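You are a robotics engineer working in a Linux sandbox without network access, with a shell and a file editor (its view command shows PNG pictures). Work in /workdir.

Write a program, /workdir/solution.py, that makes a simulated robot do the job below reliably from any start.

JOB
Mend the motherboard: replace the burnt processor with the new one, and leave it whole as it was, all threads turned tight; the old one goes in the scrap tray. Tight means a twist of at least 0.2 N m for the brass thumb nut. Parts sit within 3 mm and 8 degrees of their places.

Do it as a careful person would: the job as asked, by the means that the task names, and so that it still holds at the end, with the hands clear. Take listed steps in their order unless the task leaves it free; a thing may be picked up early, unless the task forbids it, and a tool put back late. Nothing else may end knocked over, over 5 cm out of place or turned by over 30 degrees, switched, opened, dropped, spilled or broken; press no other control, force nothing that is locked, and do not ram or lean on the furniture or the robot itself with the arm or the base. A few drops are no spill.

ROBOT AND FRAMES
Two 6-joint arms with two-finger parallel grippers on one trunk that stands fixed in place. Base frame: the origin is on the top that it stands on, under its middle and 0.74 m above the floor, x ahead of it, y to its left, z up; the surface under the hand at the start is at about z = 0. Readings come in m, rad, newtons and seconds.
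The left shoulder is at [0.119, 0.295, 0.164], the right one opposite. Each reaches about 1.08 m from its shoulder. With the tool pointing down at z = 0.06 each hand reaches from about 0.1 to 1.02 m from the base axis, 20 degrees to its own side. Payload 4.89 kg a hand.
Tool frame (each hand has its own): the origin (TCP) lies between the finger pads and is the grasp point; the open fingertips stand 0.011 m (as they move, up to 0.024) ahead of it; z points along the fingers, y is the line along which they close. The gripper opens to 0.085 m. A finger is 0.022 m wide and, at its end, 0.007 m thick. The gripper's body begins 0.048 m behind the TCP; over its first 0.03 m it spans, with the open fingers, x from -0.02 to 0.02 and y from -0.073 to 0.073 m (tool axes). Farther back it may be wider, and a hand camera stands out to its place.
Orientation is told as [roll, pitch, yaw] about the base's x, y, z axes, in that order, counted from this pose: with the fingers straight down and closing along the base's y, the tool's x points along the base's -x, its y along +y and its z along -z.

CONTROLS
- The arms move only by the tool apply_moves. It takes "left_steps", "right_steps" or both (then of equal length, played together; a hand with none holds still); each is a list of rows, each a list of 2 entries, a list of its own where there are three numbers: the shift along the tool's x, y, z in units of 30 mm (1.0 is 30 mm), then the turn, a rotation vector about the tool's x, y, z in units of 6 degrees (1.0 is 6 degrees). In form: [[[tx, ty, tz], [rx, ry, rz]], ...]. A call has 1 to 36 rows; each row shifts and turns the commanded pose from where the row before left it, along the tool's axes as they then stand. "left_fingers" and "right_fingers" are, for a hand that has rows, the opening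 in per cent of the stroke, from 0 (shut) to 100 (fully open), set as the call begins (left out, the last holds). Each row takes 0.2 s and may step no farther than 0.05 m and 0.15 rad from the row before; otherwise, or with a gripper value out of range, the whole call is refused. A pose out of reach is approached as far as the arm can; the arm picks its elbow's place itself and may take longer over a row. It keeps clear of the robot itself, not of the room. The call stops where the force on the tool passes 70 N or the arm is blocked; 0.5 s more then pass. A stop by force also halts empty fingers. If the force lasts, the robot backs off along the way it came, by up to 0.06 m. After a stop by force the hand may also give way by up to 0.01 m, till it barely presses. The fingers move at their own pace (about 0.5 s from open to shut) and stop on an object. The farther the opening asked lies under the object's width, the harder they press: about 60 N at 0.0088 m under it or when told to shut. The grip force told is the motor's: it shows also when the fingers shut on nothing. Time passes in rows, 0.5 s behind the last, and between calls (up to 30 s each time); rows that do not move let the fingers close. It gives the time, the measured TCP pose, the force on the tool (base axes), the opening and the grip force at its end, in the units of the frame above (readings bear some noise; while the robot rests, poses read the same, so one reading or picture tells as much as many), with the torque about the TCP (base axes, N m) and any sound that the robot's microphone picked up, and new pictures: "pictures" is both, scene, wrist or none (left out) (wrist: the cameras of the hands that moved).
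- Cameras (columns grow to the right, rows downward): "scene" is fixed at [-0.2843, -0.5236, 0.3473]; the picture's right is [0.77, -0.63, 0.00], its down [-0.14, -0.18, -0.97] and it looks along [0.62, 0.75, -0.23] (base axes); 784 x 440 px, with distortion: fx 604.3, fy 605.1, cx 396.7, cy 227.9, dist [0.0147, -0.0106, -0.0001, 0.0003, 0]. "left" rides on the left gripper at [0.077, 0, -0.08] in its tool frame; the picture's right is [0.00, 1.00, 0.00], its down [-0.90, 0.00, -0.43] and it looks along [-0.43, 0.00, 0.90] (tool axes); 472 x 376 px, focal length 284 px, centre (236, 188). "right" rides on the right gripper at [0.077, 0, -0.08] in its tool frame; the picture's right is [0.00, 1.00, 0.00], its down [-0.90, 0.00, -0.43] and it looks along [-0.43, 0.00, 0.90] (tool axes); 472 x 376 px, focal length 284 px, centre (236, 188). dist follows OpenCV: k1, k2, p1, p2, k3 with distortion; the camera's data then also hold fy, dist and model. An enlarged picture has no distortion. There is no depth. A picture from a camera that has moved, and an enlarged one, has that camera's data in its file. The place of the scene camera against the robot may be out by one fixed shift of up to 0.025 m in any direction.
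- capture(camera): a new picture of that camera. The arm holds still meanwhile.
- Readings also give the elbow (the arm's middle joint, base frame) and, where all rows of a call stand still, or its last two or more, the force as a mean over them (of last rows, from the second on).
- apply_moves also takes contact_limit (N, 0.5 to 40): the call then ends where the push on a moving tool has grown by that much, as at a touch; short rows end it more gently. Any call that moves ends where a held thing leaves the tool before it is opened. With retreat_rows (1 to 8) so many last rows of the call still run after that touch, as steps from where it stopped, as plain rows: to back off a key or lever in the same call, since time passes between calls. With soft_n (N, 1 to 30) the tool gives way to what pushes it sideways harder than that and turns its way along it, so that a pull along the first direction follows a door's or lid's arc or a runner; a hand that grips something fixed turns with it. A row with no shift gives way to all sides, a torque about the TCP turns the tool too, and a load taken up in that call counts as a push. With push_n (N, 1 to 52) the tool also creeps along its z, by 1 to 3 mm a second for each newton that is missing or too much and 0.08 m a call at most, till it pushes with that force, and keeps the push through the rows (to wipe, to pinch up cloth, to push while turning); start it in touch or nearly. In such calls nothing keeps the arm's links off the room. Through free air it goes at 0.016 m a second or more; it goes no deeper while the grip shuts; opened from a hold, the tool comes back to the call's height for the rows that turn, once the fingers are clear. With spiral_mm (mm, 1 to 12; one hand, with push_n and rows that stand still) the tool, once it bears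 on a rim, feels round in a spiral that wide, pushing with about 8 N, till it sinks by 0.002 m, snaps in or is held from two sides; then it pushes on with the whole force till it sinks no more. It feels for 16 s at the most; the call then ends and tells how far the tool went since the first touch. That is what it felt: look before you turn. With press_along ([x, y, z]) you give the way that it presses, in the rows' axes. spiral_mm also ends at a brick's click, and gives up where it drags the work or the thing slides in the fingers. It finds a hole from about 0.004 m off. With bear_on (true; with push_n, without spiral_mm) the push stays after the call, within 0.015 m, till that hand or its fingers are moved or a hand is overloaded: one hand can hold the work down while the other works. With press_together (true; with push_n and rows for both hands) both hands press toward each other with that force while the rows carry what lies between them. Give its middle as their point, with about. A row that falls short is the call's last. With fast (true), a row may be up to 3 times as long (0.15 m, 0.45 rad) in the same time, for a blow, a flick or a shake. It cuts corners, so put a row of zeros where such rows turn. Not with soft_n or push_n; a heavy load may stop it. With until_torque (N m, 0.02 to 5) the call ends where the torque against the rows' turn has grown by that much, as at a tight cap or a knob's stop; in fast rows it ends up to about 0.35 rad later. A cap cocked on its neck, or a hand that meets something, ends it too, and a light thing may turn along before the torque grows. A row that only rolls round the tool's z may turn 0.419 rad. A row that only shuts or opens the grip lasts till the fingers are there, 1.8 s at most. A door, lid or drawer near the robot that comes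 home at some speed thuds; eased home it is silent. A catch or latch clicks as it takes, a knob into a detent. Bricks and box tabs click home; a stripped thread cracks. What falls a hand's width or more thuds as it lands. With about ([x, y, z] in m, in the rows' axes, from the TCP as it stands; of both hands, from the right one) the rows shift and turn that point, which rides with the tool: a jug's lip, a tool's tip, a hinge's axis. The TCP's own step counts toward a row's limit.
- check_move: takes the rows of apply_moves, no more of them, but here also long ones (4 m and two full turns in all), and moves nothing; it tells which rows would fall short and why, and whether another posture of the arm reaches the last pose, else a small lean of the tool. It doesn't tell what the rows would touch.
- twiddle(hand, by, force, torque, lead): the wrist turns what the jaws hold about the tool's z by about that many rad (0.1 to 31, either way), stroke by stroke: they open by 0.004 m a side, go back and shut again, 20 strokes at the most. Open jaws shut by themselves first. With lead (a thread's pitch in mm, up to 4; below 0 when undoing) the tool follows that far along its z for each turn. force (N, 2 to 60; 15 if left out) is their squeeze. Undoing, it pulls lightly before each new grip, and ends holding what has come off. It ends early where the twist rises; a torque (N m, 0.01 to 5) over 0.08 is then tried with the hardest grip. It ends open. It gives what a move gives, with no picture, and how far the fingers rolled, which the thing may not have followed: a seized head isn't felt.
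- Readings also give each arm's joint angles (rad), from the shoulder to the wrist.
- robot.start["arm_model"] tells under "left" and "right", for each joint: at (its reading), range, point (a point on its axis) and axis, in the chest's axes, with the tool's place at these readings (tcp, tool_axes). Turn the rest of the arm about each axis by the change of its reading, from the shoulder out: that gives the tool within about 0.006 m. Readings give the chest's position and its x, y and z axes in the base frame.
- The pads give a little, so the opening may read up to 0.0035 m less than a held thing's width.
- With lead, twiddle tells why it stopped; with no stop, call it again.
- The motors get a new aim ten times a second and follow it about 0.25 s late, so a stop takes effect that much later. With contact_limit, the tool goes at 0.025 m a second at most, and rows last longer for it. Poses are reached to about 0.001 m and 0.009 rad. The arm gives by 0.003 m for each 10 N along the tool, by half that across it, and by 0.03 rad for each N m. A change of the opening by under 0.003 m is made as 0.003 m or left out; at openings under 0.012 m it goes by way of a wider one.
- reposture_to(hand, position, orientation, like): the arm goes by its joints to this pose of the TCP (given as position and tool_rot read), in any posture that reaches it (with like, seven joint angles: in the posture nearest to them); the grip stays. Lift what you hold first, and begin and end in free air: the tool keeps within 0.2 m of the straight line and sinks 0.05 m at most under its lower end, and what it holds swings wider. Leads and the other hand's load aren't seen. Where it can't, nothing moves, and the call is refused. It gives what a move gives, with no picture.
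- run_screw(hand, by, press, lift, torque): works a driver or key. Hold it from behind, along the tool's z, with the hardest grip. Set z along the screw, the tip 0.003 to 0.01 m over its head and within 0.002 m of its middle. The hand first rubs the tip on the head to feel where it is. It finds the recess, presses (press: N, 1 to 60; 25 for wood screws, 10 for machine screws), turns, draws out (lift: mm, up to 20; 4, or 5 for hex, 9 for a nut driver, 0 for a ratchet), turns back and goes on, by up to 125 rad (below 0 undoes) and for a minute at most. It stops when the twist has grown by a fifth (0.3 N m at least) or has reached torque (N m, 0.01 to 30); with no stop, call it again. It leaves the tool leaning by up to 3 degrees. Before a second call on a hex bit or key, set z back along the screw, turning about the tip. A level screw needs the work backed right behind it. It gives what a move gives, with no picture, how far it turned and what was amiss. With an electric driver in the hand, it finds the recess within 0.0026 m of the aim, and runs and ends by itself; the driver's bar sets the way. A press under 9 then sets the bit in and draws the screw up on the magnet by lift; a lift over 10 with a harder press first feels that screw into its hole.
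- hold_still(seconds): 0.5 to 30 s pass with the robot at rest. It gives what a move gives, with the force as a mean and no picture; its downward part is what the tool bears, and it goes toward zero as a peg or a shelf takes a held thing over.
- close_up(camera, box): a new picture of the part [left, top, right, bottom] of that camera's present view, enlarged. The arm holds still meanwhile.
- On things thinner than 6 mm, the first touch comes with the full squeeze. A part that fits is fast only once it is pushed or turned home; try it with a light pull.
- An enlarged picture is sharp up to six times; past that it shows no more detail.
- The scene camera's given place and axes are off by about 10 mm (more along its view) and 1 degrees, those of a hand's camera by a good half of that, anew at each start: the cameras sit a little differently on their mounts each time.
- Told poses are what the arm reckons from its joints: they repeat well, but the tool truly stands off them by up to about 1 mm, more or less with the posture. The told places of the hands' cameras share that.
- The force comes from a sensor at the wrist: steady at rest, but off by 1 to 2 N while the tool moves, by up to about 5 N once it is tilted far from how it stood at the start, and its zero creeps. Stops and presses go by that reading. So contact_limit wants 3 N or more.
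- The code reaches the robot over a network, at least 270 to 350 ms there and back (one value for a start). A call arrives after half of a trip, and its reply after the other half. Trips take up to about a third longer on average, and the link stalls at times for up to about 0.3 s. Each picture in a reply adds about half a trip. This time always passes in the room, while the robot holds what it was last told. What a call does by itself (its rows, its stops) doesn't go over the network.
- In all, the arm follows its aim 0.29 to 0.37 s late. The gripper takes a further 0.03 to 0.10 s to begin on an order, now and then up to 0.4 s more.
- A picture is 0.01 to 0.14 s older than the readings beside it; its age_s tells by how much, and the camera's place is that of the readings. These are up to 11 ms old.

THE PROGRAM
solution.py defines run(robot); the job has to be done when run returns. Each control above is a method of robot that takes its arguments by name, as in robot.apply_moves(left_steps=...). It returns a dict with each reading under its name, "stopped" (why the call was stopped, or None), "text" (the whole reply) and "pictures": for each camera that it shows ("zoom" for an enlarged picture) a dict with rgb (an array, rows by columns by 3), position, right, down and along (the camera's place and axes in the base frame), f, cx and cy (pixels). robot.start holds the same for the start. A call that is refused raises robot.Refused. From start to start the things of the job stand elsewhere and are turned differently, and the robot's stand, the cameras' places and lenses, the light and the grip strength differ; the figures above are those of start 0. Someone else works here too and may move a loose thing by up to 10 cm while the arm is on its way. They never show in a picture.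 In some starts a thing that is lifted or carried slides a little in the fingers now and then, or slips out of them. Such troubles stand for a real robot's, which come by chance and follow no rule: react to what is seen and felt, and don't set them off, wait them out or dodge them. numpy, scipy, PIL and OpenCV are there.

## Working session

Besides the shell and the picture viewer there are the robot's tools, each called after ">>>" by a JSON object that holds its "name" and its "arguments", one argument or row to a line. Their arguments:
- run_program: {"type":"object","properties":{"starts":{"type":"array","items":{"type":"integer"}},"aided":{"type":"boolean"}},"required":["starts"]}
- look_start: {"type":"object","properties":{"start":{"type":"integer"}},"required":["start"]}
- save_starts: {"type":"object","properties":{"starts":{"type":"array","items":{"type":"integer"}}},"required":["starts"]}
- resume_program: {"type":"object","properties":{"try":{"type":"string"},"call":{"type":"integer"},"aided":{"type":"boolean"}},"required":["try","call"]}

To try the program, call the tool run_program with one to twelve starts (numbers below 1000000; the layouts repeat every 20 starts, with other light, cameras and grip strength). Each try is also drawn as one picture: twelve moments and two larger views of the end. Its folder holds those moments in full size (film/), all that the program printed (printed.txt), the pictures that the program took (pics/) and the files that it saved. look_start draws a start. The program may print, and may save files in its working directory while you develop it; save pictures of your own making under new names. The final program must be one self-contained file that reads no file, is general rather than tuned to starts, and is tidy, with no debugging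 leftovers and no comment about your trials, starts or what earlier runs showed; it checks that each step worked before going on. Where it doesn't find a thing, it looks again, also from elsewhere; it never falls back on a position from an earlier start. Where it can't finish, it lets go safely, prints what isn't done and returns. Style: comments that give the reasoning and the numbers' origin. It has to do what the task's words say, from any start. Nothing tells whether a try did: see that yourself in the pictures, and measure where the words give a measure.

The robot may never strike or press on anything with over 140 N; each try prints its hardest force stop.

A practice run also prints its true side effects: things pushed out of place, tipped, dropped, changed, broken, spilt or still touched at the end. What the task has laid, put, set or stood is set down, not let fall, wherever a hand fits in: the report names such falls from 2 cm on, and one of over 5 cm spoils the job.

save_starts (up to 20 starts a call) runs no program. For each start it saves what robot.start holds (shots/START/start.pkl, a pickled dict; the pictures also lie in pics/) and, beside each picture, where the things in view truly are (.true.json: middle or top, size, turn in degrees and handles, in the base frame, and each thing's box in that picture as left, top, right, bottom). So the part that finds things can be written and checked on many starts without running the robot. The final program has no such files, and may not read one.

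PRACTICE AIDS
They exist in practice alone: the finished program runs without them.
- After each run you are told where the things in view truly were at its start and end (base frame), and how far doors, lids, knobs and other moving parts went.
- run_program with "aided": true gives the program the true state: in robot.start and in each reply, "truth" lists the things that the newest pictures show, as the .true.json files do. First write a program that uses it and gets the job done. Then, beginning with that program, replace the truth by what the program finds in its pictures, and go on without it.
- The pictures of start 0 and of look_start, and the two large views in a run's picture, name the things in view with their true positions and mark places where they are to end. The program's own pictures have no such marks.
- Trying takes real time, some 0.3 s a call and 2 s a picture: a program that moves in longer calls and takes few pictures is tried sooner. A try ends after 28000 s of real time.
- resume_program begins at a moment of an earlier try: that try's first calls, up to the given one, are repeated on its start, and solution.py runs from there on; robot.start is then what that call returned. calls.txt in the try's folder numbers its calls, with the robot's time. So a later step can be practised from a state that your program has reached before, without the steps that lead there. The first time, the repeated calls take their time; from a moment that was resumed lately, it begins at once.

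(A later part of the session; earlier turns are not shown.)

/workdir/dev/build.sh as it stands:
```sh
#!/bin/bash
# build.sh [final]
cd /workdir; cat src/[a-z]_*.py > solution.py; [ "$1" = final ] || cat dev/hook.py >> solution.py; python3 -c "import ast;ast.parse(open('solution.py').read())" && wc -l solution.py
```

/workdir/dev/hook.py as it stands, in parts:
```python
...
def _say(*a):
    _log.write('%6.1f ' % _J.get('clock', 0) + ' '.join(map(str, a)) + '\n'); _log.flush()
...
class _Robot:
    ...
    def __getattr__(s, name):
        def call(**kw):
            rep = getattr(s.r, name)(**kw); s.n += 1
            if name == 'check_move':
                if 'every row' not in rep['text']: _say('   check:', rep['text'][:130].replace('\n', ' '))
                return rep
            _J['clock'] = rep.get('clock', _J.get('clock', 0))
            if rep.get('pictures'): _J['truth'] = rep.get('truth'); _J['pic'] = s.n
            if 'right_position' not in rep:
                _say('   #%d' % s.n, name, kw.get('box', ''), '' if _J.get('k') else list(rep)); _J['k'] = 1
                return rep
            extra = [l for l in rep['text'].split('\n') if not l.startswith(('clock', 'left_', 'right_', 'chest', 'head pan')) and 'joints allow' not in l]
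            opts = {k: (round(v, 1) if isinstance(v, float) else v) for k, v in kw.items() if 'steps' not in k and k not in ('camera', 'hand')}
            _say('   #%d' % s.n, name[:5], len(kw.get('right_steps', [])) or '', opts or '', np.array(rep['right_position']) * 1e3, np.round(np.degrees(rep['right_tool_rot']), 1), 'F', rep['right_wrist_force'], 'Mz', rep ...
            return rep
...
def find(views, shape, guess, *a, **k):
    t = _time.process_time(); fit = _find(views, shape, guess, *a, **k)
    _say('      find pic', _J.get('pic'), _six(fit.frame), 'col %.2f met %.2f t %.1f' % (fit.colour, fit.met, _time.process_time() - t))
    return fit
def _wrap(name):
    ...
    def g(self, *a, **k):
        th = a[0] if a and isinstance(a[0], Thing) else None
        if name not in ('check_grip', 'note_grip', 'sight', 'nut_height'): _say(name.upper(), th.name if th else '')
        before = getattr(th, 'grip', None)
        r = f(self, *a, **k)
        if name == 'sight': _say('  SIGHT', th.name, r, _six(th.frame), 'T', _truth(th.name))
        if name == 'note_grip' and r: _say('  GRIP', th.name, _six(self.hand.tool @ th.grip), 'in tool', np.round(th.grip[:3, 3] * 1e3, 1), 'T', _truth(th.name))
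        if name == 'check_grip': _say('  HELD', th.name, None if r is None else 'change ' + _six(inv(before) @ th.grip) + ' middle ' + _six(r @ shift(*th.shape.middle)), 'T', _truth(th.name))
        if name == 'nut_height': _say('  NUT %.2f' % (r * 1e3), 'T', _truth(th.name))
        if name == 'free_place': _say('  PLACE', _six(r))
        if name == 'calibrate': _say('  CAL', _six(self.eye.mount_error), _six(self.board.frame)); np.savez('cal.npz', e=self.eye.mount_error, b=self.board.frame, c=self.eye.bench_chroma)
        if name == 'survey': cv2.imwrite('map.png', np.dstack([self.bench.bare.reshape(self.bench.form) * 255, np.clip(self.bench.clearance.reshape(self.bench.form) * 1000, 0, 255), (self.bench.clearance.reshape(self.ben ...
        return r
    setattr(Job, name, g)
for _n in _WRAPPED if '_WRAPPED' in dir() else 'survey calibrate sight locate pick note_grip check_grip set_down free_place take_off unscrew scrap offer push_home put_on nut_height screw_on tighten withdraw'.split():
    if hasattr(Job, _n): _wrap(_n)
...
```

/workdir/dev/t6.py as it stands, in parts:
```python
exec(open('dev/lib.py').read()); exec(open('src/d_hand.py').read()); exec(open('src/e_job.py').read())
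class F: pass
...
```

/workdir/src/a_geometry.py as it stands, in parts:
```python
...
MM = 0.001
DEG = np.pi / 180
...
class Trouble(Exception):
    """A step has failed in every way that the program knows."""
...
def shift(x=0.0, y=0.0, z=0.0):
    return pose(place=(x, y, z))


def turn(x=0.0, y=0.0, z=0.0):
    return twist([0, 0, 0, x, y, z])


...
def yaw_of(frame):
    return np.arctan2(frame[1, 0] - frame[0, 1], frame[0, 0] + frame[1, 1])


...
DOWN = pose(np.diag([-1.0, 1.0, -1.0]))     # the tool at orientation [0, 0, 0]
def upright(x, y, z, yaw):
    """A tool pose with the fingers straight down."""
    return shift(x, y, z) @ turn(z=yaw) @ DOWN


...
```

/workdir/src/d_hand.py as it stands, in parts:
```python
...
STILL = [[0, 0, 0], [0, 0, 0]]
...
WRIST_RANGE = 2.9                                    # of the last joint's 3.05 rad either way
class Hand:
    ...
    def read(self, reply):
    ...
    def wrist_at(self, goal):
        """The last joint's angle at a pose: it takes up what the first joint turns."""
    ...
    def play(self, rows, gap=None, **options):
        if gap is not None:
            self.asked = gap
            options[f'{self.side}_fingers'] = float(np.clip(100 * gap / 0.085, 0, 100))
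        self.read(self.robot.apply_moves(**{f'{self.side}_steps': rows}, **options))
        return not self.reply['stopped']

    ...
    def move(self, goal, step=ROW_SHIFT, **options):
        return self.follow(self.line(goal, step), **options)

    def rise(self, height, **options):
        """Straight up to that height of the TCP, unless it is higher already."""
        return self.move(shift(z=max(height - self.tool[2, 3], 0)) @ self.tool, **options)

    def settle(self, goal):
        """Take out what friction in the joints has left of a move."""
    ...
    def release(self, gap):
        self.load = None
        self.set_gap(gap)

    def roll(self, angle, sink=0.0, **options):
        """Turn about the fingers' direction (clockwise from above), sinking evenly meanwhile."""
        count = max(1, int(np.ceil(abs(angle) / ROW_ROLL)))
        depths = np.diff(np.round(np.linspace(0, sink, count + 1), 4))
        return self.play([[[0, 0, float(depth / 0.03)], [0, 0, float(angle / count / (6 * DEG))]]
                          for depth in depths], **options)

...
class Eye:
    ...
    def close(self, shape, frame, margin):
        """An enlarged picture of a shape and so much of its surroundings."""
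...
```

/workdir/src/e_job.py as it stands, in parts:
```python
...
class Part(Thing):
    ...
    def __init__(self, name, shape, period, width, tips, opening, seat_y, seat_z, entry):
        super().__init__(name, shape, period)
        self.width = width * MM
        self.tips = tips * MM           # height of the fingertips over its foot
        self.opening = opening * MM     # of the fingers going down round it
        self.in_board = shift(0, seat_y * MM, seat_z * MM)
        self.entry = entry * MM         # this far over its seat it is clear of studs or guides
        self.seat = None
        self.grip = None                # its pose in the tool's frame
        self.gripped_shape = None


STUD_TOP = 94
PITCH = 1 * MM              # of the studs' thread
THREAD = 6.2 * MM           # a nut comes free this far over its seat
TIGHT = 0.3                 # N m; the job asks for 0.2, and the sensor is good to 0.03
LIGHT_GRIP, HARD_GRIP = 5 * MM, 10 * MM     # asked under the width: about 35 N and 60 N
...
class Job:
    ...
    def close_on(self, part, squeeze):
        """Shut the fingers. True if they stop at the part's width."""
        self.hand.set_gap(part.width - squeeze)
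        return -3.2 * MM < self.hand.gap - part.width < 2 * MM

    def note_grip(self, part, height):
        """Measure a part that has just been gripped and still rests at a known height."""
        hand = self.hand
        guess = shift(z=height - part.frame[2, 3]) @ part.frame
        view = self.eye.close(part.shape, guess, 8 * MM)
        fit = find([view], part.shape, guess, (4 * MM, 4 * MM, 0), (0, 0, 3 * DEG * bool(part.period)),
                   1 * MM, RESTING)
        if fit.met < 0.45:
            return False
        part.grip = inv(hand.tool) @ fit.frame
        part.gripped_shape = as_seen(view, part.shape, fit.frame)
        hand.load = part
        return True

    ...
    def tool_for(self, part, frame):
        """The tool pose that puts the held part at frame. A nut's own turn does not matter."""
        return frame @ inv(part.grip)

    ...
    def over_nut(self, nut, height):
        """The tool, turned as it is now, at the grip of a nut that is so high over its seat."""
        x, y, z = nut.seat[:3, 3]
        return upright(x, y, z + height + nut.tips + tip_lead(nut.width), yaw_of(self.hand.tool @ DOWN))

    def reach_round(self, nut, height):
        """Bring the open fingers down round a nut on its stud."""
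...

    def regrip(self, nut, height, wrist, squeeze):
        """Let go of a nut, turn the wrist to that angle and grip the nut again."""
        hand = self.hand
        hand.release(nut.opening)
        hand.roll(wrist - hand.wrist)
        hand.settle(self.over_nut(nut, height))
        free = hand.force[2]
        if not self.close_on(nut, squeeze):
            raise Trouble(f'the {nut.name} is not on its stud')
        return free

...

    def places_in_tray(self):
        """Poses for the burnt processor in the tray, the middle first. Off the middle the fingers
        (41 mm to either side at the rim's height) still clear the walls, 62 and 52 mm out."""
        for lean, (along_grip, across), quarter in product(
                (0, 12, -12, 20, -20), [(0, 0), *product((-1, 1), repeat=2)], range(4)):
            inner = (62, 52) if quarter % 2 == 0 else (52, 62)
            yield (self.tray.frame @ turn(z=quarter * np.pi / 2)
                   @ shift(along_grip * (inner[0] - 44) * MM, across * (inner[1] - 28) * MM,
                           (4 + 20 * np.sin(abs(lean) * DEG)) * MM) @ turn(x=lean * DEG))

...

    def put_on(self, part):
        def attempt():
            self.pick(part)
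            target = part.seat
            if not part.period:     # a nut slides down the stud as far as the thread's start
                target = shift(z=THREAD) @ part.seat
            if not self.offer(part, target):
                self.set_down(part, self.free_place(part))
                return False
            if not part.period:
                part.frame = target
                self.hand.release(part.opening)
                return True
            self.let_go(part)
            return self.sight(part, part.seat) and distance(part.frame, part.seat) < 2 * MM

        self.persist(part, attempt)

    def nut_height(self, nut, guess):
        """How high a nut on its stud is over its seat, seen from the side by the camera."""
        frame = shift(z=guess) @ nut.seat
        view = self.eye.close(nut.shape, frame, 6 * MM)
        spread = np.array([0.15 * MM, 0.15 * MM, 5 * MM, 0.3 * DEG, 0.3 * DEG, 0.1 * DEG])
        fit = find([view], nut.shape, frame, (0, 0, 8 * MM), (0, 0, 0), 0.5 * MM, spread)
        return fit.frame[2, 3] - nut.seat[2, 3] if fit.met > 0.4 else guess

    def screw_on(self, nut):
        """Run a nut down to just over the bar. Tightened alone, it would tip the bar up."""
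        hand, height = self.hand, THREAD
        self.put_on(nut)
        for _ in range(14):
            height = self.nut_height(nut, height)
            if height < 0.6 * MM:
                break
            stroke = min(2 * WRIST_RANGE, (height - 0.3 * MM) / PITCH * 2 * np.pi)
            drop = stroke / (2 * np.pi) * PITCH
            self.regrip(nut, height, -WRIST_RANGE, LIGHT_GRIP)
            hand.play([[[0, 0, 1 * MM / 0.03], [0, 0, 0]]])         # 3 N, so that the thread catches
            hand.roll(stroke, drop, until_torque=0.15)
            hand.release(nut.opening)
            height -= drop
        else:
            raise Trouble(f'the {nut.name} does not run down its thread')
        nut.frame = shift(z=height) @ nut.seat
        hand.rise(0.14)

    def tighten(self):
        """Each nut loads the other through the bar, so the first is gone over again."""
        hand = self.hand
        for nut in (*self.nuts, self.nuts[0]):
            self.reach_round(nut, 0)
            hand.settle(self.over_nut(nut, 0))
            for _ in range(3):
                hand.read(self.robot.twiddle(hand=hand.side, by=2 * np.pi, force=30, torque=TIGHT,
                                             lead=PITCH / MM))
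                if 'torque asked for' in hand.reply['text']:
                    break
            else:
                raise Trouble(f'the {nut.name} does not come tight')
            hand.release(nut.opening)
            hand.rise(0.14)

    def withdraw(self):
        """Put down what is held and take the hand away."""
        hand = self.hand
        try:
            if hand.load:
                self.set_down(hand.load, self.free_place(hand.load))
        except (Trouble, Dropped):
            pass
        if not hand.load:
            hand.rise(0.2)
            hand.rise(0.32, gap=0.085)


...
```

View /workdir/runs/014_start4/film.png

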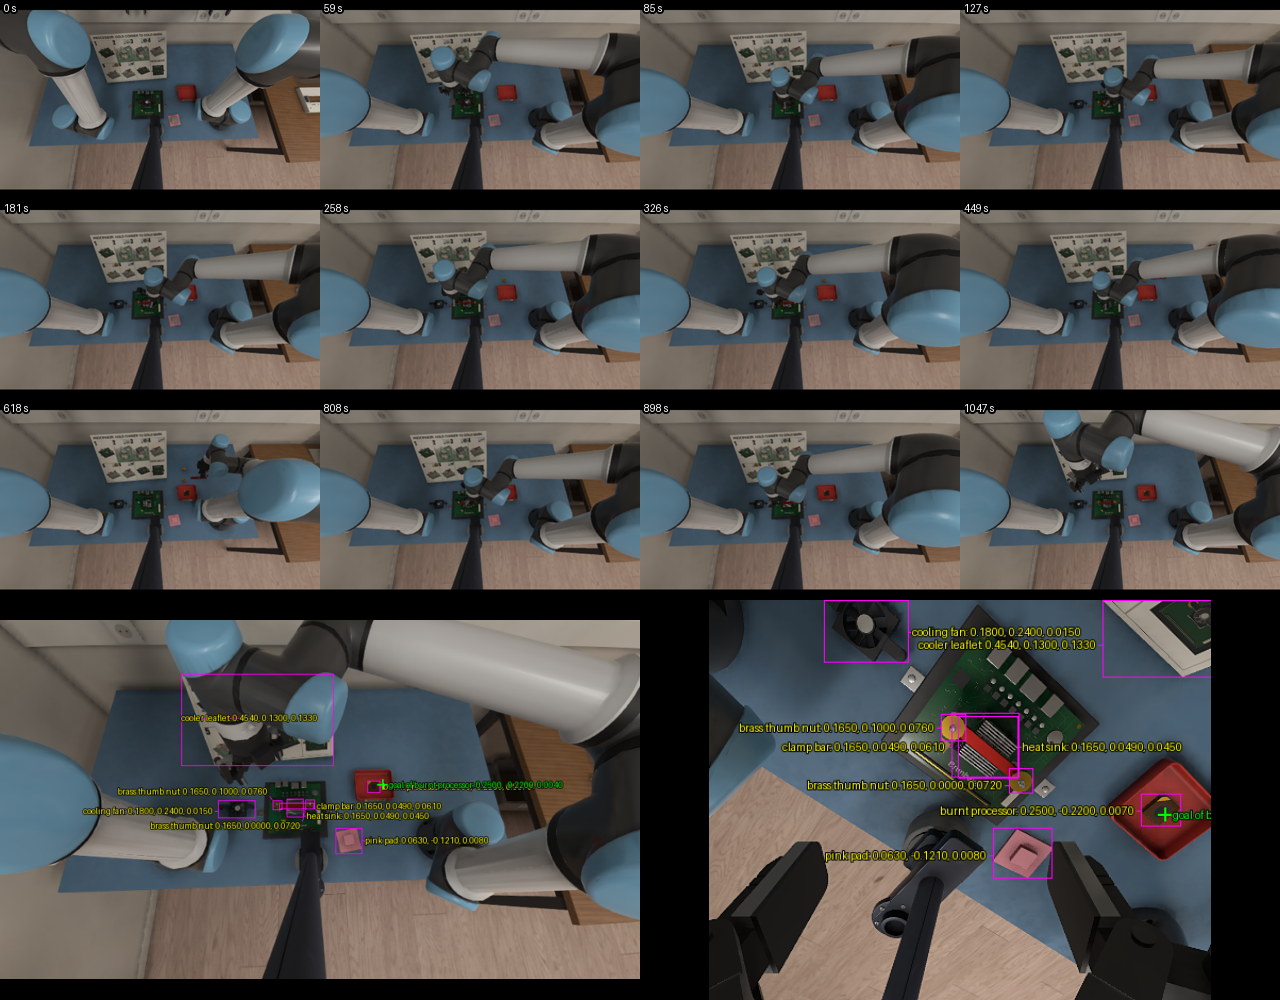

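```bash
cd /workdir && cat > dev/raw.sh <<'E'
#!/bin/bash
f=$(ls -d /workdir/runs/$1*/ | head -1); awk -v a=${2:-0} -v b=${3:-99999} '($1+0>=a && $1+0<=b)' $f/log.txt | sed "s/  */ /g; s/\[ /[/g; s/'right_fingers'/f/; s/apply //" | cut -c1-${W:-200}
E
chmod +x dev/raw.sh; dev/raw.sh 014 107 142; echo ...; dev/raw.sh 014 784 822; echo ...; dev/raw.sh 014 905 932
```

```text
 107.7 #61 4 {f: 100.0} [180.3 240.3 92.7] [0.3 -0.1 90.4] F [-0.3, -0.1, -0.2] Mz -0.02 gap 85.1 0.0 
 107.7 #62 close_up [66, 46, 364, 284] 
 107.7 find pic 62 [180.2 240.1 -0.5][-0.1 -0. 0.1] col 1.00 met 0.84 t 0.3
 107.7 SIGHT fan True [180.2 240.1 -0.5][-0.1 -0. 0.1] T [180 240 15] y-90.0 t0
 107.7 TAKE_OFF first thumb nut
 107.7 UNSCREW first thumb nut
 111.2 #63 9 {f: 44.7} [163.9 0.5 140.7] [-0.2 0.2 90. ] F [0.1, 0.2, -0.6] Mz -0.01 gap 38.4 0.1 
 112.5 #64 2 [165.6 -0.1 112.5] [-0.1 0. 90. ] F [-0.3, 0.2, -0.1] Mz 0.0 gap 38.4 0.0 
 114.5 #65 5 {'contact_limit': 5} [164.9 0.3 92.8] [-0.1 0. 90. ] F [-0.5, 0.0, 0.1] Mz 0.0 gap 38.4 0.1 
 115.6 #66 1 {f: 44.7} [164.9 0.3 92.9] [-0.1 0. 90. ] F [-0.3, 0.2, 0.0] Mz 0.0 gap 38.4 0.0 
 118.3 #67 9 [164.9 0.4 92.6] [-0.2 -0.2 -108.6] F [0.1, 0.2, 0.3] Mz 0.01 gap 38.4 0.1 
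 119.6 #68 2 [164.8 0.2 92.5] [0.2 0.4 -108.4] F [0.3, 0.2, 0.3] Mz 0.0 gap 38.4 0.0 
 121.0 #69 2 [164.9 0.4 92.5] [-0.2 -0.2 -108.3] F [0.0, 0.0, 0.1] Mz 0.0 gap 38.4 0.2 
 122.3 #70 2 [164.8 0.4 92.5] [-0.2 -0.2 -108.9] F [0.1, 0.0, 0.3] Mz 0.0 gap 38.4 0.0 
 123.6 #71 1 {f: 18.4} [165.1 0.3 92.5] [0.3 0. -108.8] F [1.3, -0.4, 0.3] Mz 0.02 gap 25.6 47.2 
 127.5 #72 15 [165.1 0.3 93.3] [0.1 0. -136.3] F [-0.2, 0.2, 0.2] Mz -0.03 gap 25.3 46.3 
 128.8 #73 1 {f: 44.7} [165.1 0.3 93.3] [0.1 0. -136.5] F [0.4, -0.2, 0.0] Mz 0.0 gap 38.1 0.0 
 132.7 #74 15 [165.2 0.3 93.6] [0.3 -0.1 -108.6] F [0.2, -0.3, -0.2] Mz -0.01 gap 38.1 0.1 
 133.9 #75 2 [165.1 0.2 93.4] [-0.3 0.2 -108.4] F [0.1, 0.1, 0.0] Mz -0.01 gap 38.1 0.0 
 135.3 #76 2 [164.2 0.1 93.5] [0.3 -0.1 -108.3] F [0.2, 0.1, 0.1] Mz -0.01 gap 38.1 0.1 
 136.6 #77 2 [165.3 -0. 93.3] [-0.3 0.2 -108.8] F [-0.2, -0.4, -0.1] Mz -0.01 gap 38.1 0.1 
 137.9 #78 1 {f: 24.2} [165.3 -0. 93.5] [-0.3 0.2 -108.9] F [-0.2, -0.2, 0.2] Mz -0.01 gap 25.3 31.5 
 141.8 #79 15 [165.3 0.2 94.4] [0. -0.2 -136.5] F [0.2, -0.1, 0.1] Mz -0.03 gap 25.3 31.0 
...
 784.4 #459 1 {f: 44.7} [165.1 0.2 93.7] [0. 0. -107.7] F [1.1, 0.8, -0.5] Mz 0.01 gap 38.4 0.0 
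 784.4 #460 close_up [140, 175, 280, 287] 
 784.4 find pic 460 [165. 0.2 66.2][-0. 0.1 0.1] col 0.87 met 0.74 t 0.1
 784.4 NUT 1.57 T [441 -220 8] y72.0 t0 [165 0 73] y-125.0 t0
 786.0 #461 1 {f: 44.7} [165.1 0.2 93.7] [0. 0. -107.7] F [0.9, 0.8, -0.4] Mz 0.01 gap 38.4 0.1 
 789.9 #462 15 [165.2 -0.6 93.3] [-0.2 0.2 -135.6] F [0.5, 0.7, 0.0] Mz 0.01 gap 38.4 0.0 
 791.2 #463 2 [165.4 0.3 94.4] [0.5 0.1 -135.8] F [0.4, 1.0, -0.3] Mz 0.01 gap 38.4 0.1 
 792.5 #464 2 [164.6 0.4 94.3] [-0.4 0. -135.8] F [0.9, 1.0, -0.6] Mz 0.02 gap 38.4 0.1 
 793.9 #465 2 [164.6 0.5 94.3] [0.4 0. -135.3] F [0.7, 1.1, -0.3] Mz 0.01 gap 38.4 0.0 
 795.8 #466 1 {f: 24.2} [165.1 0.2 94.4] [0.3 -0.2 -135.3] F [0.8, 1.0, -0.1] Mz -0.01 gap 25.3 31.5 
 796.9 #467 1 [165.1 0.2 94.4] [0.3 -0.2 -135.3] F [0.1, 0.3, 2.6] Mz -0.01 gap 25.3 31.5 
 801.1 #468 15 {'until_torque': 0.1} [165.1 0.3 93.2] [0. -0.3 -108. ] F [0.1, 0.1, 2.9] Mz 0.04 gap 25.3 30.3 
 802.3 #469 1 {f: 44.7} [165. 0.3 92.2] [0. -0.3 -107.6] F [0.4, 0.9, -0.3] Mz 0.01 gap 38.4 0.0 
 802.3 #470 close_up [141, 175, 281, 287] 
 802.3 find pic 470 [165.2 0.1 65.5][-0. 0.1 0.1] col 0.86 met 0.73 t 0.1
 802.3 NUT 0.87 T [441 -220 8] y72.0 t0 [165 0 72] y-95.0 t0
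 804.0 #471 1 {f: 44.7} [165. 0.3 92.2] [0. -0.3 -107.5] F [0.5, 1.0, -0.2] Mz 0.02 gap 38.4 0.0 
 807.9 #472 15 [164.9 0.5 91.8] [0.2 -0.2 -136. ] F [0.6, 1.1, -0.2] Mz 0.01 gap 38.4 0.0 
 809.2 #473 2 [164.9 0.4 93.7] [-0.2 0.2 -136.2] F [0.1, 1.3, -0.4] Mz 0.02 gap 38.4 0.0 
 810.5 #474 2 [164.8 -0.6 93.8] [0.2 -0.2 -135.7] F [0.3, 1.2, -0.2] Mz 0.02 gap 38.4 0.2 
 811.8 #475 2 [164.9 0.6 92.6] [-0.2 0.2 -136.2] F [0.4, 0.6, -0.5] Mz 0.01 gap 38.4 0.0 
 813.7 #476 1 {f: 24.2} [165.3 0.3 92.9] [-0.2 0.2 -136.2] F [0.4, 0.7, -0.4] Mz 0.01 gap 25.3 31.4 
 814.8 #477 1 [165.3 0.3 92.9] [-0.1 0.2 -136.2] F [0.5, -0.1, 2.8] Mz -0.01 gap 25.3 31.0 
 817.9 #478 9 {'until_torque': 0.1} [164.8 0.1 92.2] [-0.2 0. 20. ] F [-3.5, -2.6, 4.0] Mz 0.04 gap 25.3 31.4 
 819.6 #479 1 {f: 44.7} [164.7 0.1 92.2] [-0.1 0. 19.9] F [0.7, 0.8, -0.1] Mz 0.02 gap 38.4 0.2 
 819.6 #480 close_up [145, 175, 287, 288] 
 819.6 find pic 480 [164.9 0.1 64.3][0. -0.1 0.1] col 0.87 met 0.69 t 0.1
 819.6 NUT -0.37 T [441 -220 8] y72.0 t0 [165 0 72] y63.0 t0
 821.7 #481 3 [165.3 0.3 139.5] [-0.1 -0.1 19.9] F [0.9, 0.8, -0.6] Mz 0.02 gap 38.4 0.0 
 821.7 SCREW_ON second thumb nut
 821.7 PUT_ON second thumb nut
 821.7 PICK second thumb nut
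 821.7 LOCATE second thumb nut
...
 905.9 #532 1 {f: 44.7} [165.4 100.3 96. ] [-0.1 0.2 -101.4] F [0.6, 0.7, -0.5] Mz 0.01 gap 38.4 0.2 
 905.9 #533 close_up [143, 179, 276, 284] 
 905.9 find pic 533 [164.8 100.1 68.9][-0. 0.1 0.1] col 0.91 met 0.74 t 0.1
 905.9 NUT 4.28 T [165 100 76] y153.0 t0 [165 0 72] y63.0 t0
 907.6 #534 1 {f: 44.7} [165.4 100.3 96. ] [-0.1 0.2 -101.4] F [0.7, 0.8, -0.5] Mz 0.02 gap 38.4 0.0 
 911.5 #535 15 [165.2 100.4 95.7] [-0.4 0. -129.6] F [0.6, 0.9, -0.3] Mz 0.0 gap 38.4 0.1 
 912.8 #536 2 [165. 100.2 96.8] [0. 0.3 -129.8] F [0.6, 1.2, -0.2] Mz -0.01 gap 38.4 0.0 
 914.1 #537 2 [165. 100.3 96.7] [0.3 -0.1 -129.8] F [0.1, 1.0, -0.3] Mz -0.01 gap 38.4 0.0 
 915.3 #538 2 [165. 100.3 96.7] [0.3 -0.1 -129.3] F [0.1, 0.9, -0.3] Mz -0.01 gap 38.4 0.0 
 917.3 #539 1 {f: 24.2} [165.3 100.1 97.8] [0. 0.1 -129.4] F [3.4, -0.5, 2.1] Mz 0.0 gap 25.3 31.1 
 918.4 #540 1 [165.3 100.1 97.8] [0. 0.1 -129.4] F [3.5, -0.3, 1.6] Mz -0.02 gap 25.3 31.1 
 919.8 #541 15 {'until_torque': 0.1} [165.2 99.7 97.6] [-0.1 -0.1 -160.4] F [-0.2, 0.5, -0.1] Mz -0.06 gap 25.3 30.8 >> stopped in row 3 (right hand): the torque grew by the amount asked; the commande
 921.1 #542 1 {f: 44.7} [165.2 99.7 97.5] [-0.1 -0.1 -160.3] F [0.3, 0.4, -0.3] Mz 0.0 gap 38.4 0.0 
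 921.1 #543 close_up [145, 172, 285, 284] 
 921.1 find pic 543 [164.8 100.2 68.8][0. 0.1 0.1] col 0.30 met 0.77 t 0.1
 921.1 NUT 4.15 T [165 100 76] y125.0 t0 [165 0 72] y63.0 t0
 922.9 #544 1 {f: 44.7} [165.2 99.7 97.6] [-0.1 -0.1 -160.3] F [0.3, 0.5, -0.2] Mz 0.01 gap 38.4 0.1 
 924.2 #545 2 [165.2 99.8 97.5] [-0.1 -0.1 -129.7] F [0.2, 0.9, -0.5] Mz 0.0 gap 38.4 0.1 
 925.4 #546 2 [165.2 100. 96.5] [0.3 0.2 -129.9] F [0.8, 0.8, -0.7] Mz 0.01 gap 38.4 0.1 
 926.7 #547 2 [164.8 100.4 96.8] [-0.1 -0.1 -129.9] F [0.4, 1.0, -0.5] Mz 0.0 gap 38.4 0.0 
 928.0 #548 1 {f: 24.2} [165.2 100.1 96.9] [0. 0. -129.9] F [3.6, 0.1, -0.1] Mz 0.01 gap 25.3 31.9 
 929.1 #549 1 [165.2 100.1 96.9] [0. 0. -129.9] F [3.6, -0.3, 2.1] Mz 0.01 gap 25.3 31.3 
 930.3 #550 15 {'until_torque': 0.1} [165.2 100.1 96.8] [0.1 0.1 -142.6] F [0.2, 0.4, 0.1] Mz -0.2 gap 25.3 31.4 >> stopped in row 3 (right hand): the torque grew by the amount asked; the commanded po
 931.7 #551 1 {f: 44.7} [165.3 100.1 96.7] [0.1 0. -142.2] F [0.0, 1.2, -0.1] Mz 0.01 gap 38.4 0.1 
 931.7 #552 close_up [138, 168, 289, 289] 
 931.7 find pic 552 [164.9 100. 68.6][0.1 0.2 0.1] col 0.93 met 0.75 t 0.1
 931.7 NUT 4.01 T [165 100 76] y113.0 t0 [165 0 72] y64.0 t0
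```

```bash
cd /workdir && grep -m1 -A0 '#541' runs/014_start4/log.txt | cut -c150-; python3 - <<'E'
p='src/e_job.py'; s=open(p).read()
def rep(a,b,n=1):
    global s
    assert s.count(a)==n,(a,s.count(a)); s=s.replace(a,b)
rep("""        guess = shift(z=height - part.frame[2, 3]) @ part.frame
""","""        guess = shift(z=height - part.frame[2, 3]) @ part.frame
        if not part.period:         # count a round part's turn from the tool's
            guess = shift(*guess[:3, 3]) @ turn(z=yaw_of(hand.tool @ DOWN) - 90 * DEG)
""")
rep('''"""The tool pose that puts the held part at frame. A nut's own turn does not matter."""''','''"""The tool pose that puts the held part at frame."""''')
rep("""        self.gripped_shape = None

""","""        self.gripped_shape = None
        self.height_error = 0.0         # of the camera's measure, where the part is known to sit

""")
a=s.index("    def regrip("); b=s.index("    def places_in_tray(")
s=s[:a]+'''    def turn_wrist(self, nut, height, wrist):
        """Let go of a nut and turn the wrist to that angle."""
        hand = self.hand
        if hand.asked != nut.opening:
            hand.release(nut.opening)
        hand.roll(wrist - hand.wrist)
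        if np.linalg.norm((hand.tool - self.over_nut(nut, height))[:3, 3]) > 0.8 * MM:
            hand.move(self.over_nut(nut, height))

    def regrip(self, nut, height, wrist, squeeze):
        """Grip a nut anew with the wrist at that angle. Gives the force reading of the free hand."""
        self.turn_wrist(nut, height, wrist)
        free = self.hand.force[2]
        if not self.close_on(nut, squeeze):
            raise Trouble(f'the {nut.name} is not on its stud')
        return free

    def nut_height(self, nut, guess):
        """How high a nut on its stud is over its seat, or None if it cannot be made out."""
        frame = shift(z=guess) @ nut.seat
        view = self.eye.close(nut.shape, frame, 6 * MM)
        spread = np.array([0.15 * MM, 0.15 * MM, 5 * MM, 0.3 * DEG, 0.3 * DEG, 0.1 * DEG])
        fit = find([view], nut.shape, frame, (0, 0, 8 * MM), (0, 0, 0), 0.5 * MM, spread)
        return fit.frame[2, 3] - nut.seat[2, 3] - nut.height_error if fit.met > 0.4 else None

    def unscrew(self, nut):
        """Turn a nut up in strokes of the wrist's whole range till it can be lifted off."""
        hand, stroke = self.hand, 2 * WRIST_RANGE
        climb = stroke / (2 * np.pi) * PITCH
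        height = nut.frame[2, 3] - nut.seat[2, 3]
        self.reach_round(nut, height)
        if height == 0:
            self.turn_wrist(nut, 0, WRIST_RANGE)
            nut.height_error = np.clip(self.nut_height(nut, 0) or 0, -1.2 * MM, 1.2 * MM)
        for k in range(14):
            free = self.regrip(nut, height, WRIST_RANGE, LIGHT_GRIP if k else HARD_GRIP)
            hand.roll(-stroke, -climb)
            height = min(height + climb, THREAD + 0.5 * MM)
            if height < THREAD - 0.5 * MM:
                continue
            # A nut that the thread still holds pulls back with about 7 N when raised by 3 mm.
            hand.play([[[0, 0, -0.1], [0, 0, 0]], STILL, STILL])
            if hand.force[2] > free - 3.5:
                break
            hand.move(self.over_nut(nut, height))
        else:
            raise Trouble(f'the {nut.name} does not come off')
        hand.move(self.over_nut(nut, height))
        self.regrip(nut, THREAD, hand.wrist_at(upright(*hand.tool[:3, 3], 90 * DEG)), LIGHT_GRIP)
        nut.frame = shift(z=THREAD) @ nut.seat
        if not self.note_grip(nut, nut.frame[2, 3]):
            raise Trouble(f'cannot make out the {nut.name}')
        hand.move(self.over_nut(nut, nut.entry + 5 * MM), step=5 * MM)

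'''+s[b:]
a=s.index("    def nut_height(self, nut, guess):",s.index("def put_on")); b=s.index("    def withdraw(")
s=s[:a]+'''    def screw_on(self, nut):
        """Run a nut down to just over the bar. The bar rocks on the heat sink's edge, so a nut
        that goes lower than its seat lifts the other end six times as much."""
        hand, height = self.hand, THREAD
        self.put_on(nut)
        for _ in range(16):
            if height < SNUG + 0.1 * MM:
                break
            stroke = min(2 * WRIST_RANGE, (height - SNUG) / PITCH * 2 * np.pi)
            drop = stroke / (2 * np.pi) * PITCH
            # Every stroke ends at the wrist angle from which the seated nut was measured.
            self.regrip(nut, height, WRIST_RANGE - stroke, LIGHT_GRIP)
            hand.play([[[0, 0, 1 * MM / 0.03], [0, 0, 0]]])         # 3 N, so that the thread catches
            if hand.roll(stroke, drop, until_torque=0.15):
                height -= drop
            elif height > THREAD - 2 * MM:      # it has caught askew: back, and once more
                hand.roll(-WRIST_RANGE - hand.wrist, -PITCH)
            else:
                break
            self.turn_wrist(nut, height, WRIST_RANGE)
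            seen = self.nut_height(nut, height)
            if seen is not None:    # good to 0.3 mm; the turns tell more once the thread has caught
                height += (seen - height) * (0.4 if abs(seen - height) < 0.6 * MM else 1)
        else:
            raise Trouble(f'the {nut.name} does not run down its thread')
        nut.frame = shift(z=height) @ nut.seat
        hand.release(nut.opening)
        hand.rise(0.14)

    def twist_tight(self, nut):
        """Turn a nut till it takes the torque. Gives its height over the seat."""
        hand, height = self.hand, nut.frame[2, 3] - nut.seat[2, 3]
        self.reach_round(nut, height)
        hand.settle(self.over_nut(nut, height))
        for _ in range(4):
            hand.read(self.robot.twiddle(hand=hand.side, by=2 * np.pi, force=30, torque=TIGHT,
                                         lead=PITCH / MM))
            if 'torque asked for' in hand.reply['text']:
                break
        else:
            raise Trouble(f'the {nut.name} does not come tight')
        hand.release(nut.opening)
        self.turn_wrist(nut, 0, WRIST_RANGE)
        height = self.nut_height(nut, 0) or 0
        nut.frame = shift(z=height) @ nut.seat
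        hand.rise(0.14)
        return height

    def tighten(self):
        """Each nut loads the other through the bar, so the one tightened first is gone over again.
        A nut that ends high would keep the fan from going home: then the other is backed off."""
        first, second = self.nuts
        for _ in range(3):
            if self.twist_tight(second) < 1.5 * MM:
                self.twist_tight(first)
                self.twist_tight(second)
                return
            self.reach_round(first, 0)
            self.regrip(first, 0, WRIST_RANGE, HARD_GRIP)
            self.hand.roll(-np.pi, -PITCH / 2)
            self.hand.release(first.opening)
        raise Trouble('the clamp bar does not come down level')

'''+s[b:]
rep("""TIGHT = 0.3 ""","""SNUG = 0.6 * MM             # the nuts wait this far over their seats till both are on
TIGHT = 0.3 """)
open(p,'w').write(s)
p='dev/hook.py'; s=open(p).read()
rep("""_say('  NUT %.2f' % (r * 1e3), 'T'""","""_say('  NUT', r and round(r * 1e3, 2), 'T'""")
rep("screw_on tighten","screw_on twist_tight tighten")
rep("' / '.join(extra)[:200]","' / '.join(extra)[:400]")
open(p,'w').write(s)
E
dev/build.sh
```

```text
 3 (right hand): the torque grew by the amount asked; the commanded pose is now the measured one
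1542 solution.py
```

>>> {"name": "run_program", "arguments": {
  "starts": [0,1,2,3,5,6,7,8],
  "aided": true
}}

```text
start 0: the program ran to its end; ended at 656 s after 346 calls; force stops 0; side effects: none; picture: runs/015_start0/film.png
truly, at the start (base frame, m): new processor middle [0.105, -0.071, 0.019], turned -55.0 degrees; heat sink middle [0.165, 0.15, 0.044], turned -90.0 degrees; clamp bar middle [0.165, 0.15, 0.06], turned -90.0 degrees; brass thumb nut middle [0.165, 0.2, 0.073], turned -90.0 degrees; brass thumb nut middle [0.165, 0.1, 0.073], turned -90.0 degrees; cooling fan middle [0.165, 0.15, 0.083], turned -90.0 degrees; cooler leaflet middle [0.414, 0.262, 0.133], turned -86.0 degrees
truly, at the end (base frame, m): new processor middle [0.105, -0.071, 0.019], turned -55.0 degrees; clamp bar middle [0.47, -0.19, 0.005], turned -90.0 degrees; brass thumb nut middle [0.49, -0.081, 0.008], turned 76.0 degrees; cooling fan middle [0.379, -0.09, 0.015], turned -89.0 degrees; burnt processor middle [0.252, -0.12, 0.007], turned 0.0 degrees; scrap tray inside top [0.25, -0.12, 0.004], turned -90.0 degrees; cooler leaflet middle [0.414, 0.262, 0.133], turned -86.0 degrees
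505 The burnt processor is not where it was; looking for it.
650 Stopped: cannot find the burnt processor. Not done: the burnt processor laid in the scrap tray; the new proces

start 1: the program ran to its end; ended at 622 s after 323 calls; force stops 0; side effects: none; picture: runs/015_start1/film.png
truly, at the start (base frame, m): new processor middle [0.089, -0.095, 0.019], turned -108.0 degrees; heat sink middle [0.165, 0.05, 0.044], turned -90.0 degrees; clamp bar middle [0.165, 0.05, 0.06], turned -90.0 degrees; brass thumb nut middle [0.165, 0.1, 0.073], turned -90.0 degrees; brass thumb nut middle [0.165, 0.0, 0.073], turned -90.0 degrees; cooling fan middle [0.165, 0.05, 0.083], turned -90.0 degrees; scrap tray inside top [0.25, -0.22, 0.004], turned -90.0 degrees; cooler leaflet middle [0.421, 0.094, 0.133], turned -97.0 degrees
truly, at the end (base frame, m): new processor middle [0.089, -0.095, 0.019], turned -108.0 degrees; heat sink middle [0.549, -0.24, 0.013], turned -90.0 degrees; clamp bar middle [0.35, -0.35, 0.005], turned -91.0 degrees; brass thumb nut middle [0.44, -0.26, 0.008], turned 68.0 degrees; brass thumb nut middle [0.35, -0.239, 0.008], turned 61.0 degrees; cooling fan middle [0.18, 0.239, 0.015], turned -90.0 degrees; burnt processor middle [0.25, -0.22, 0.007], turned -1.0 degrees; scrap tray inside top [0.25, -0.22, 0.004], turned -90.0 degrees; cooler leaflet middle [0.421, 0.094, 0.133], turned -97.0 degrees
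476 The burnt processor is not where it was; looking for it.
616 Stopped: cannot find the burnt processor. Not done: the burnt processor laid in the scrap tray; the new proces

start 2: the program ran to its end; ended at 450 s after 232 calls; force stops 0; side effects: none; picture: runs/015_start2/film.png
truly, at the start (base frame, m): new processor middle [0.029, -0.203, 0.019], turned -59.0 degrees; heat sink middle [0.165, -0.05, 0.044], turned -90.0 degrees; clamp bar middle [0.165, -0.05, 0.06], turned -90.0 degrees; brass thumb nut middle [0.165, 0.0, 0.073], turned -90.0 degrees; brass thumb nut middle [0.165, -0.1, 0.073], turned -90.0 degrees; cooling fan middle [0.165, -0.05, 0.083], turned -90.0 degrees; burnt processor middle [0.165, -0.05, 0.029], turned -90.0 degrees; scrap tray inside top [0.238, -0.237, 0.004], turned 80.0 degrees; cooler leaflet middle [0.497, -0.058, 0.133], turned -110.0 degrees; scrap tray middle [0.238, -0.237, 0.013], turned 80.0 degrees
truly, at the end (base frame, m): new processor middle [0.029, -0.203, 0.019], turned -59.0 degrees; heat sink middle [0.165, -0.05, 0.044], turned -90.0 degrees; clamp bar middle [0.165, -0.05, 0.06], turned -90.0 degrees; brass thumb nut middle [0.119, 0.115, 0.013], turned 121.0 degrees; brass thumb nut middle [0.251, 0.12, 0.008], turned 56.0 degrees; cooling fan middle [0.078, 0.12, 0.015], turned -90.0 degrees; burnt processor middle [0.165, -0.05, 0.029], turned -90.0 degrees; scrap tray inside top [0.238, -0.237, 0.004], turned 80.0 degrees
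339 The second thumb nut has slipped out of the fingers.
345 The second thumb nut is not where it was; looking for it.
446 Stopped: cannot find the second thumb nut. Not done: the second thumb nut taken off; the clamp bar taken off;

start 3: the program ran to its end; ended at 777 s after 460 calls; force stops 0; side effects: none; picture: runs/015_start3/film.png
truly, at the start (base frame, m): new processor middle [0.068, -0.111, 0.019], turned -93.0 degrees; heat sink middle [0.165, 0.05, 0.044], turned -90.0 degrees; clamp bar middle [0.165, 0.05, 0.06], turned -90.0 degrees; brass thumb nut middle [0.165, 0.1, 0.073], turned -90.0 degrees; brass thumb nut middle [0.165, 0.0, 0.073], turned -90.0 degrees; cooling fan middle [0.165, 0.05, 0.083], turned -90.0 degrees; scrap tray inside top [0.25, -0.22, 0.004], turned -90.0 degrees; cooler leaflet middle [0.506, -0.055, 0.133], turned -100.0 degrees; scrap tray middle [0.25, -0.22, 0.013], turned -90.0 degrees
truly, at the end (base frame, m): heat sink middle [0.165, 0.05, 0.045], turned -90.0 degrees; clamp bar middle [0.165, 0.05, 0.061], turned -90.0 degrees; brass thumb nut middle [0.34, -0.371, 0.008], turned 71.0 degrees; brass thumb nut middle [0.373, 0.037, 0.013], turned -18.0 degrees; cooling fan middle [0.231, 0.229, 0.015], turned -90.0 degrees; burnt processor middle [0.249, -0.219, 0.007], turned -179.0 degrees; scrap tray inside top [0.25, -0.22, 0.004], turned -90.0 degrees; scrap tray middle [0.25, -0.22, 0.013], turned -90.0 degrees
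691 The first thumb nut has slipped out of the fingers.
695 The first thumb nut is not where it was; looking for it.
772 Stopped: cannot find the first thumb nut. Not done: the first thumb nut screwed on; the second thumb nut screw

start 5: the program ran to its end; ended at 580 s after 330 calls; force stops 0; side effects: pc burnt was dropped, not set down; picture: runs/015_start5/film.png
truly, at the start (base frame, m): heat sink middle [0.165, -0.05, 0.044], turned -90.0 degrees; clamp bar middle [0.165, -0.05, 0.06], turned -90.0 degrees; brass thumb nut middle [0.165, 0.0, 0.073], turned -90.0 degrees; brass thumb nut middle [0.165, -0.1, 0.073], turned -90.0 degrees; cooling fan middle [0.165, -0.05, 0.083], turned -90.0 degrees; burnt processor middle [0.165, -0.05, 0.029], turned -90.0 degrees; scrap tray inside top [0.25, -0.32, 0.004], turned -90.0 degrees; cooler leaflet middle [0.468, -0.057, 0.133], turned -96.0 degrees
truly, at the end (base frame, m): heat sink middle [0.38, -0.39, 0.013], turned -90.0 degrees; clamp bar middle [0.229, 0.31, 0.005], turned -90.0 degrees; brass thumb nut middle [0.27, 0.209, 0.008], turned 62.0 degrees; cooling fan middle [0.18, 0.14, 0.015], turned -90.0 degrees; burnt processor middle [0.269, -0.461, 0.003], turned 107.0 degrees; scrap tray inside top [0.25, -0.322, 0.004], turned -91.0 degrees
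465 The burnt processor has slipped out of the fingers.
473 The burnt processor is not where it was; looking for it.
574 Stopped: cannot find the burnt processor. Not done: the burnt processor laid in the scrap tray; the new proces

start 6: the program ran to its end; ended at 1088 s after 568 calls; force stops 0; side effects: none; picture: runs/015_start6/film.png
truly, at the start (base frame, m): new processor middle [0.045, -0.144, 0.019], turned -64.0 degrees; heat sink middle [0.165, 0.05, 0.044], turned -90.0 degrees; clamp bar middle [0.165, 0.05, 0.06], turned -90.0 degrees; brass thumb nut middle [0.165, 0.1, 0.073], turned -90.0 degrees; brass thumb nut middle [0.165, 0.0, 0.073], turned -90.0 degrees; cooling fan middle [0.165, 0.05, 0.083], turned -90.0 degrees; scrap tray inside top [0.25, -0.22, 0.004], turned -90.0 degrees; cooler leaflet middle [0.423, -0.035, 0.133], turned -90.0 degrees
truly, at the end (base frame, m): heat sink middle [0.165, 0.05, 0.044], turned -90.0 degrees; clamp bar middle [0.165, 0.051, 0.06], turned -90.0 degrees; brass thumb nut middle [0.165, 0.1, 0.073], turned 42.0 degrees; brass thumb nut middle [0.165, 0.0, 0.073], turned 56.0 degrees; cooling fan middle [0.165, 0.05, 0.083], turned -90.0 degrees; burnt processor middle [0.25, -0.22, 0.007], turned -180.0 degrees; scrap tray inside top [0.25, -0.22, 0.004], turned -90.0 degrees; cooler leaflet middle [0.423, -0.035, 0.133], turned -90.0 degrees; pink pad middle [0.046, -0.144, 0.008], turned -64.0 degrees; scrap tray middle [0.25, -0.22, 0.013], turned -90.0 degrees
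1084 The motherboard is mended.

start 7: the program ran to its end; ended at 1226 s after 664 calls; force stops 0; side effects: none; picture: runs/015_start7/film.png
truly, at the start (base frame, m): new processor middle [0.008, -0.202, 0.019], turned -125.0 degrees; heat sink middle [0.165, -0.05, 0.044], turned -90.0 degrees; clamp bar middle [0.165, -0.05, 0.06], turned -90.0 degrees; brass thumb nut middle [0.165, 0.0, 0.073], turned -90.0 degrees; brass thumb nut middle [0.165, -0.1, 0.073], turned -90.0 degrees; cooling fan middle [0.165, -0.05, 0.083], turned -90.0 degrees; cooler leaflet middle [0.405, 0.067, 0.133], turned -82.0 degrees
truly, at the end (base frame, m): heat sink middle [0.165, -0.05, 0.044], turned -90.0 degrees; clamp bar middle [0.164, -0.049, 0.06], turned -90.0 degrees; brass thumb nut middle [0.165, 0.0, 0.073], turned 3.0 degrees; brass thumb nut middle [0.165, -0.1, 0.073], turned 88.0 degrees; cooling fan middle [0.165, -0.05, 0.083], turned -90.0 degrees; burnt processor middle [0.252, -0.32, 0.007], turned -179.0 degrees; scrap tray inside top [0.25, -0.32, 0.004], turned -90.0 degrees; cooler leaflet middle [0.405, 0.067, 0.133], turned -82.0 degrees; pink pad middle [0.007, -0.202, 0.008], turned -125.0 degrees; scrap tray middle [0.25, -0.32, 0.013], turned -90.0 degrees
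1222 The motherboard is mended.

start 8: the program ran to its end; ended at 1195 s after 658 calls; force stops 0; side effects: none; picture: runs/015_start8/film.png
truly, at the start (base frame, m): new processor middle [0.008, -0.132, 0.019], turned -67.0 degrees; heat sink middle [0.165, 0.05, 0.044], turned -90.0 degrees; clamp bar middle [0.165, 0.05, 0.06], turned -90.0 degrees; brass thumb nut middle [0.165, 0.1, 0.073], turned -90.0 degrees; brass thumb nut middle [0.165, 0.0, 0.073], turned -90.0 degrees; cooling fan middle [0.165, 0.05, 0.083], turned -90.0 degrees; scrap tray inside top [0.25, -0.22, 0.004], turned -90.0 degrees; cooler leaflet middle [0.499, -0.038, 0.133], turned -76.0 degrees; scrap tray middle [0.25, -0.22, 0.013], turned -90.0 degrees
truly, at the end (base frame, m): heat sink middle [0.165, 0.05, 0.044], turned -90.0 degrees; clamp bar middle [0.165, 0.05, 0.06], turned -90.0 degrees; brass thumb nut middle [0.165, 0.1, 0.073], turned 10.0 degrees; brass thumb nut middle [0.165, 0.0, 0.073], turned 89.0 degrees; cooling fan middle [0.165, 0.05, 0.083], turned -90.0 degrees; burnt processor middle [0.249, -0.22, 0.007], turned -180.0 degrees; scrap tray inside top [0.25, -0.22, 0.004], turned -90.0 degrees; pink pad middle [0.009, -0.132, 0.008], turned -67.0 degrees; cooler leaflet middle [0.499, -0.038, 0.133], turned -76.0 degrees; scrap tray middle [0.25, -0.22, 0.013], turned -90.0 degrees
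1190 The motherboard is mended.
```

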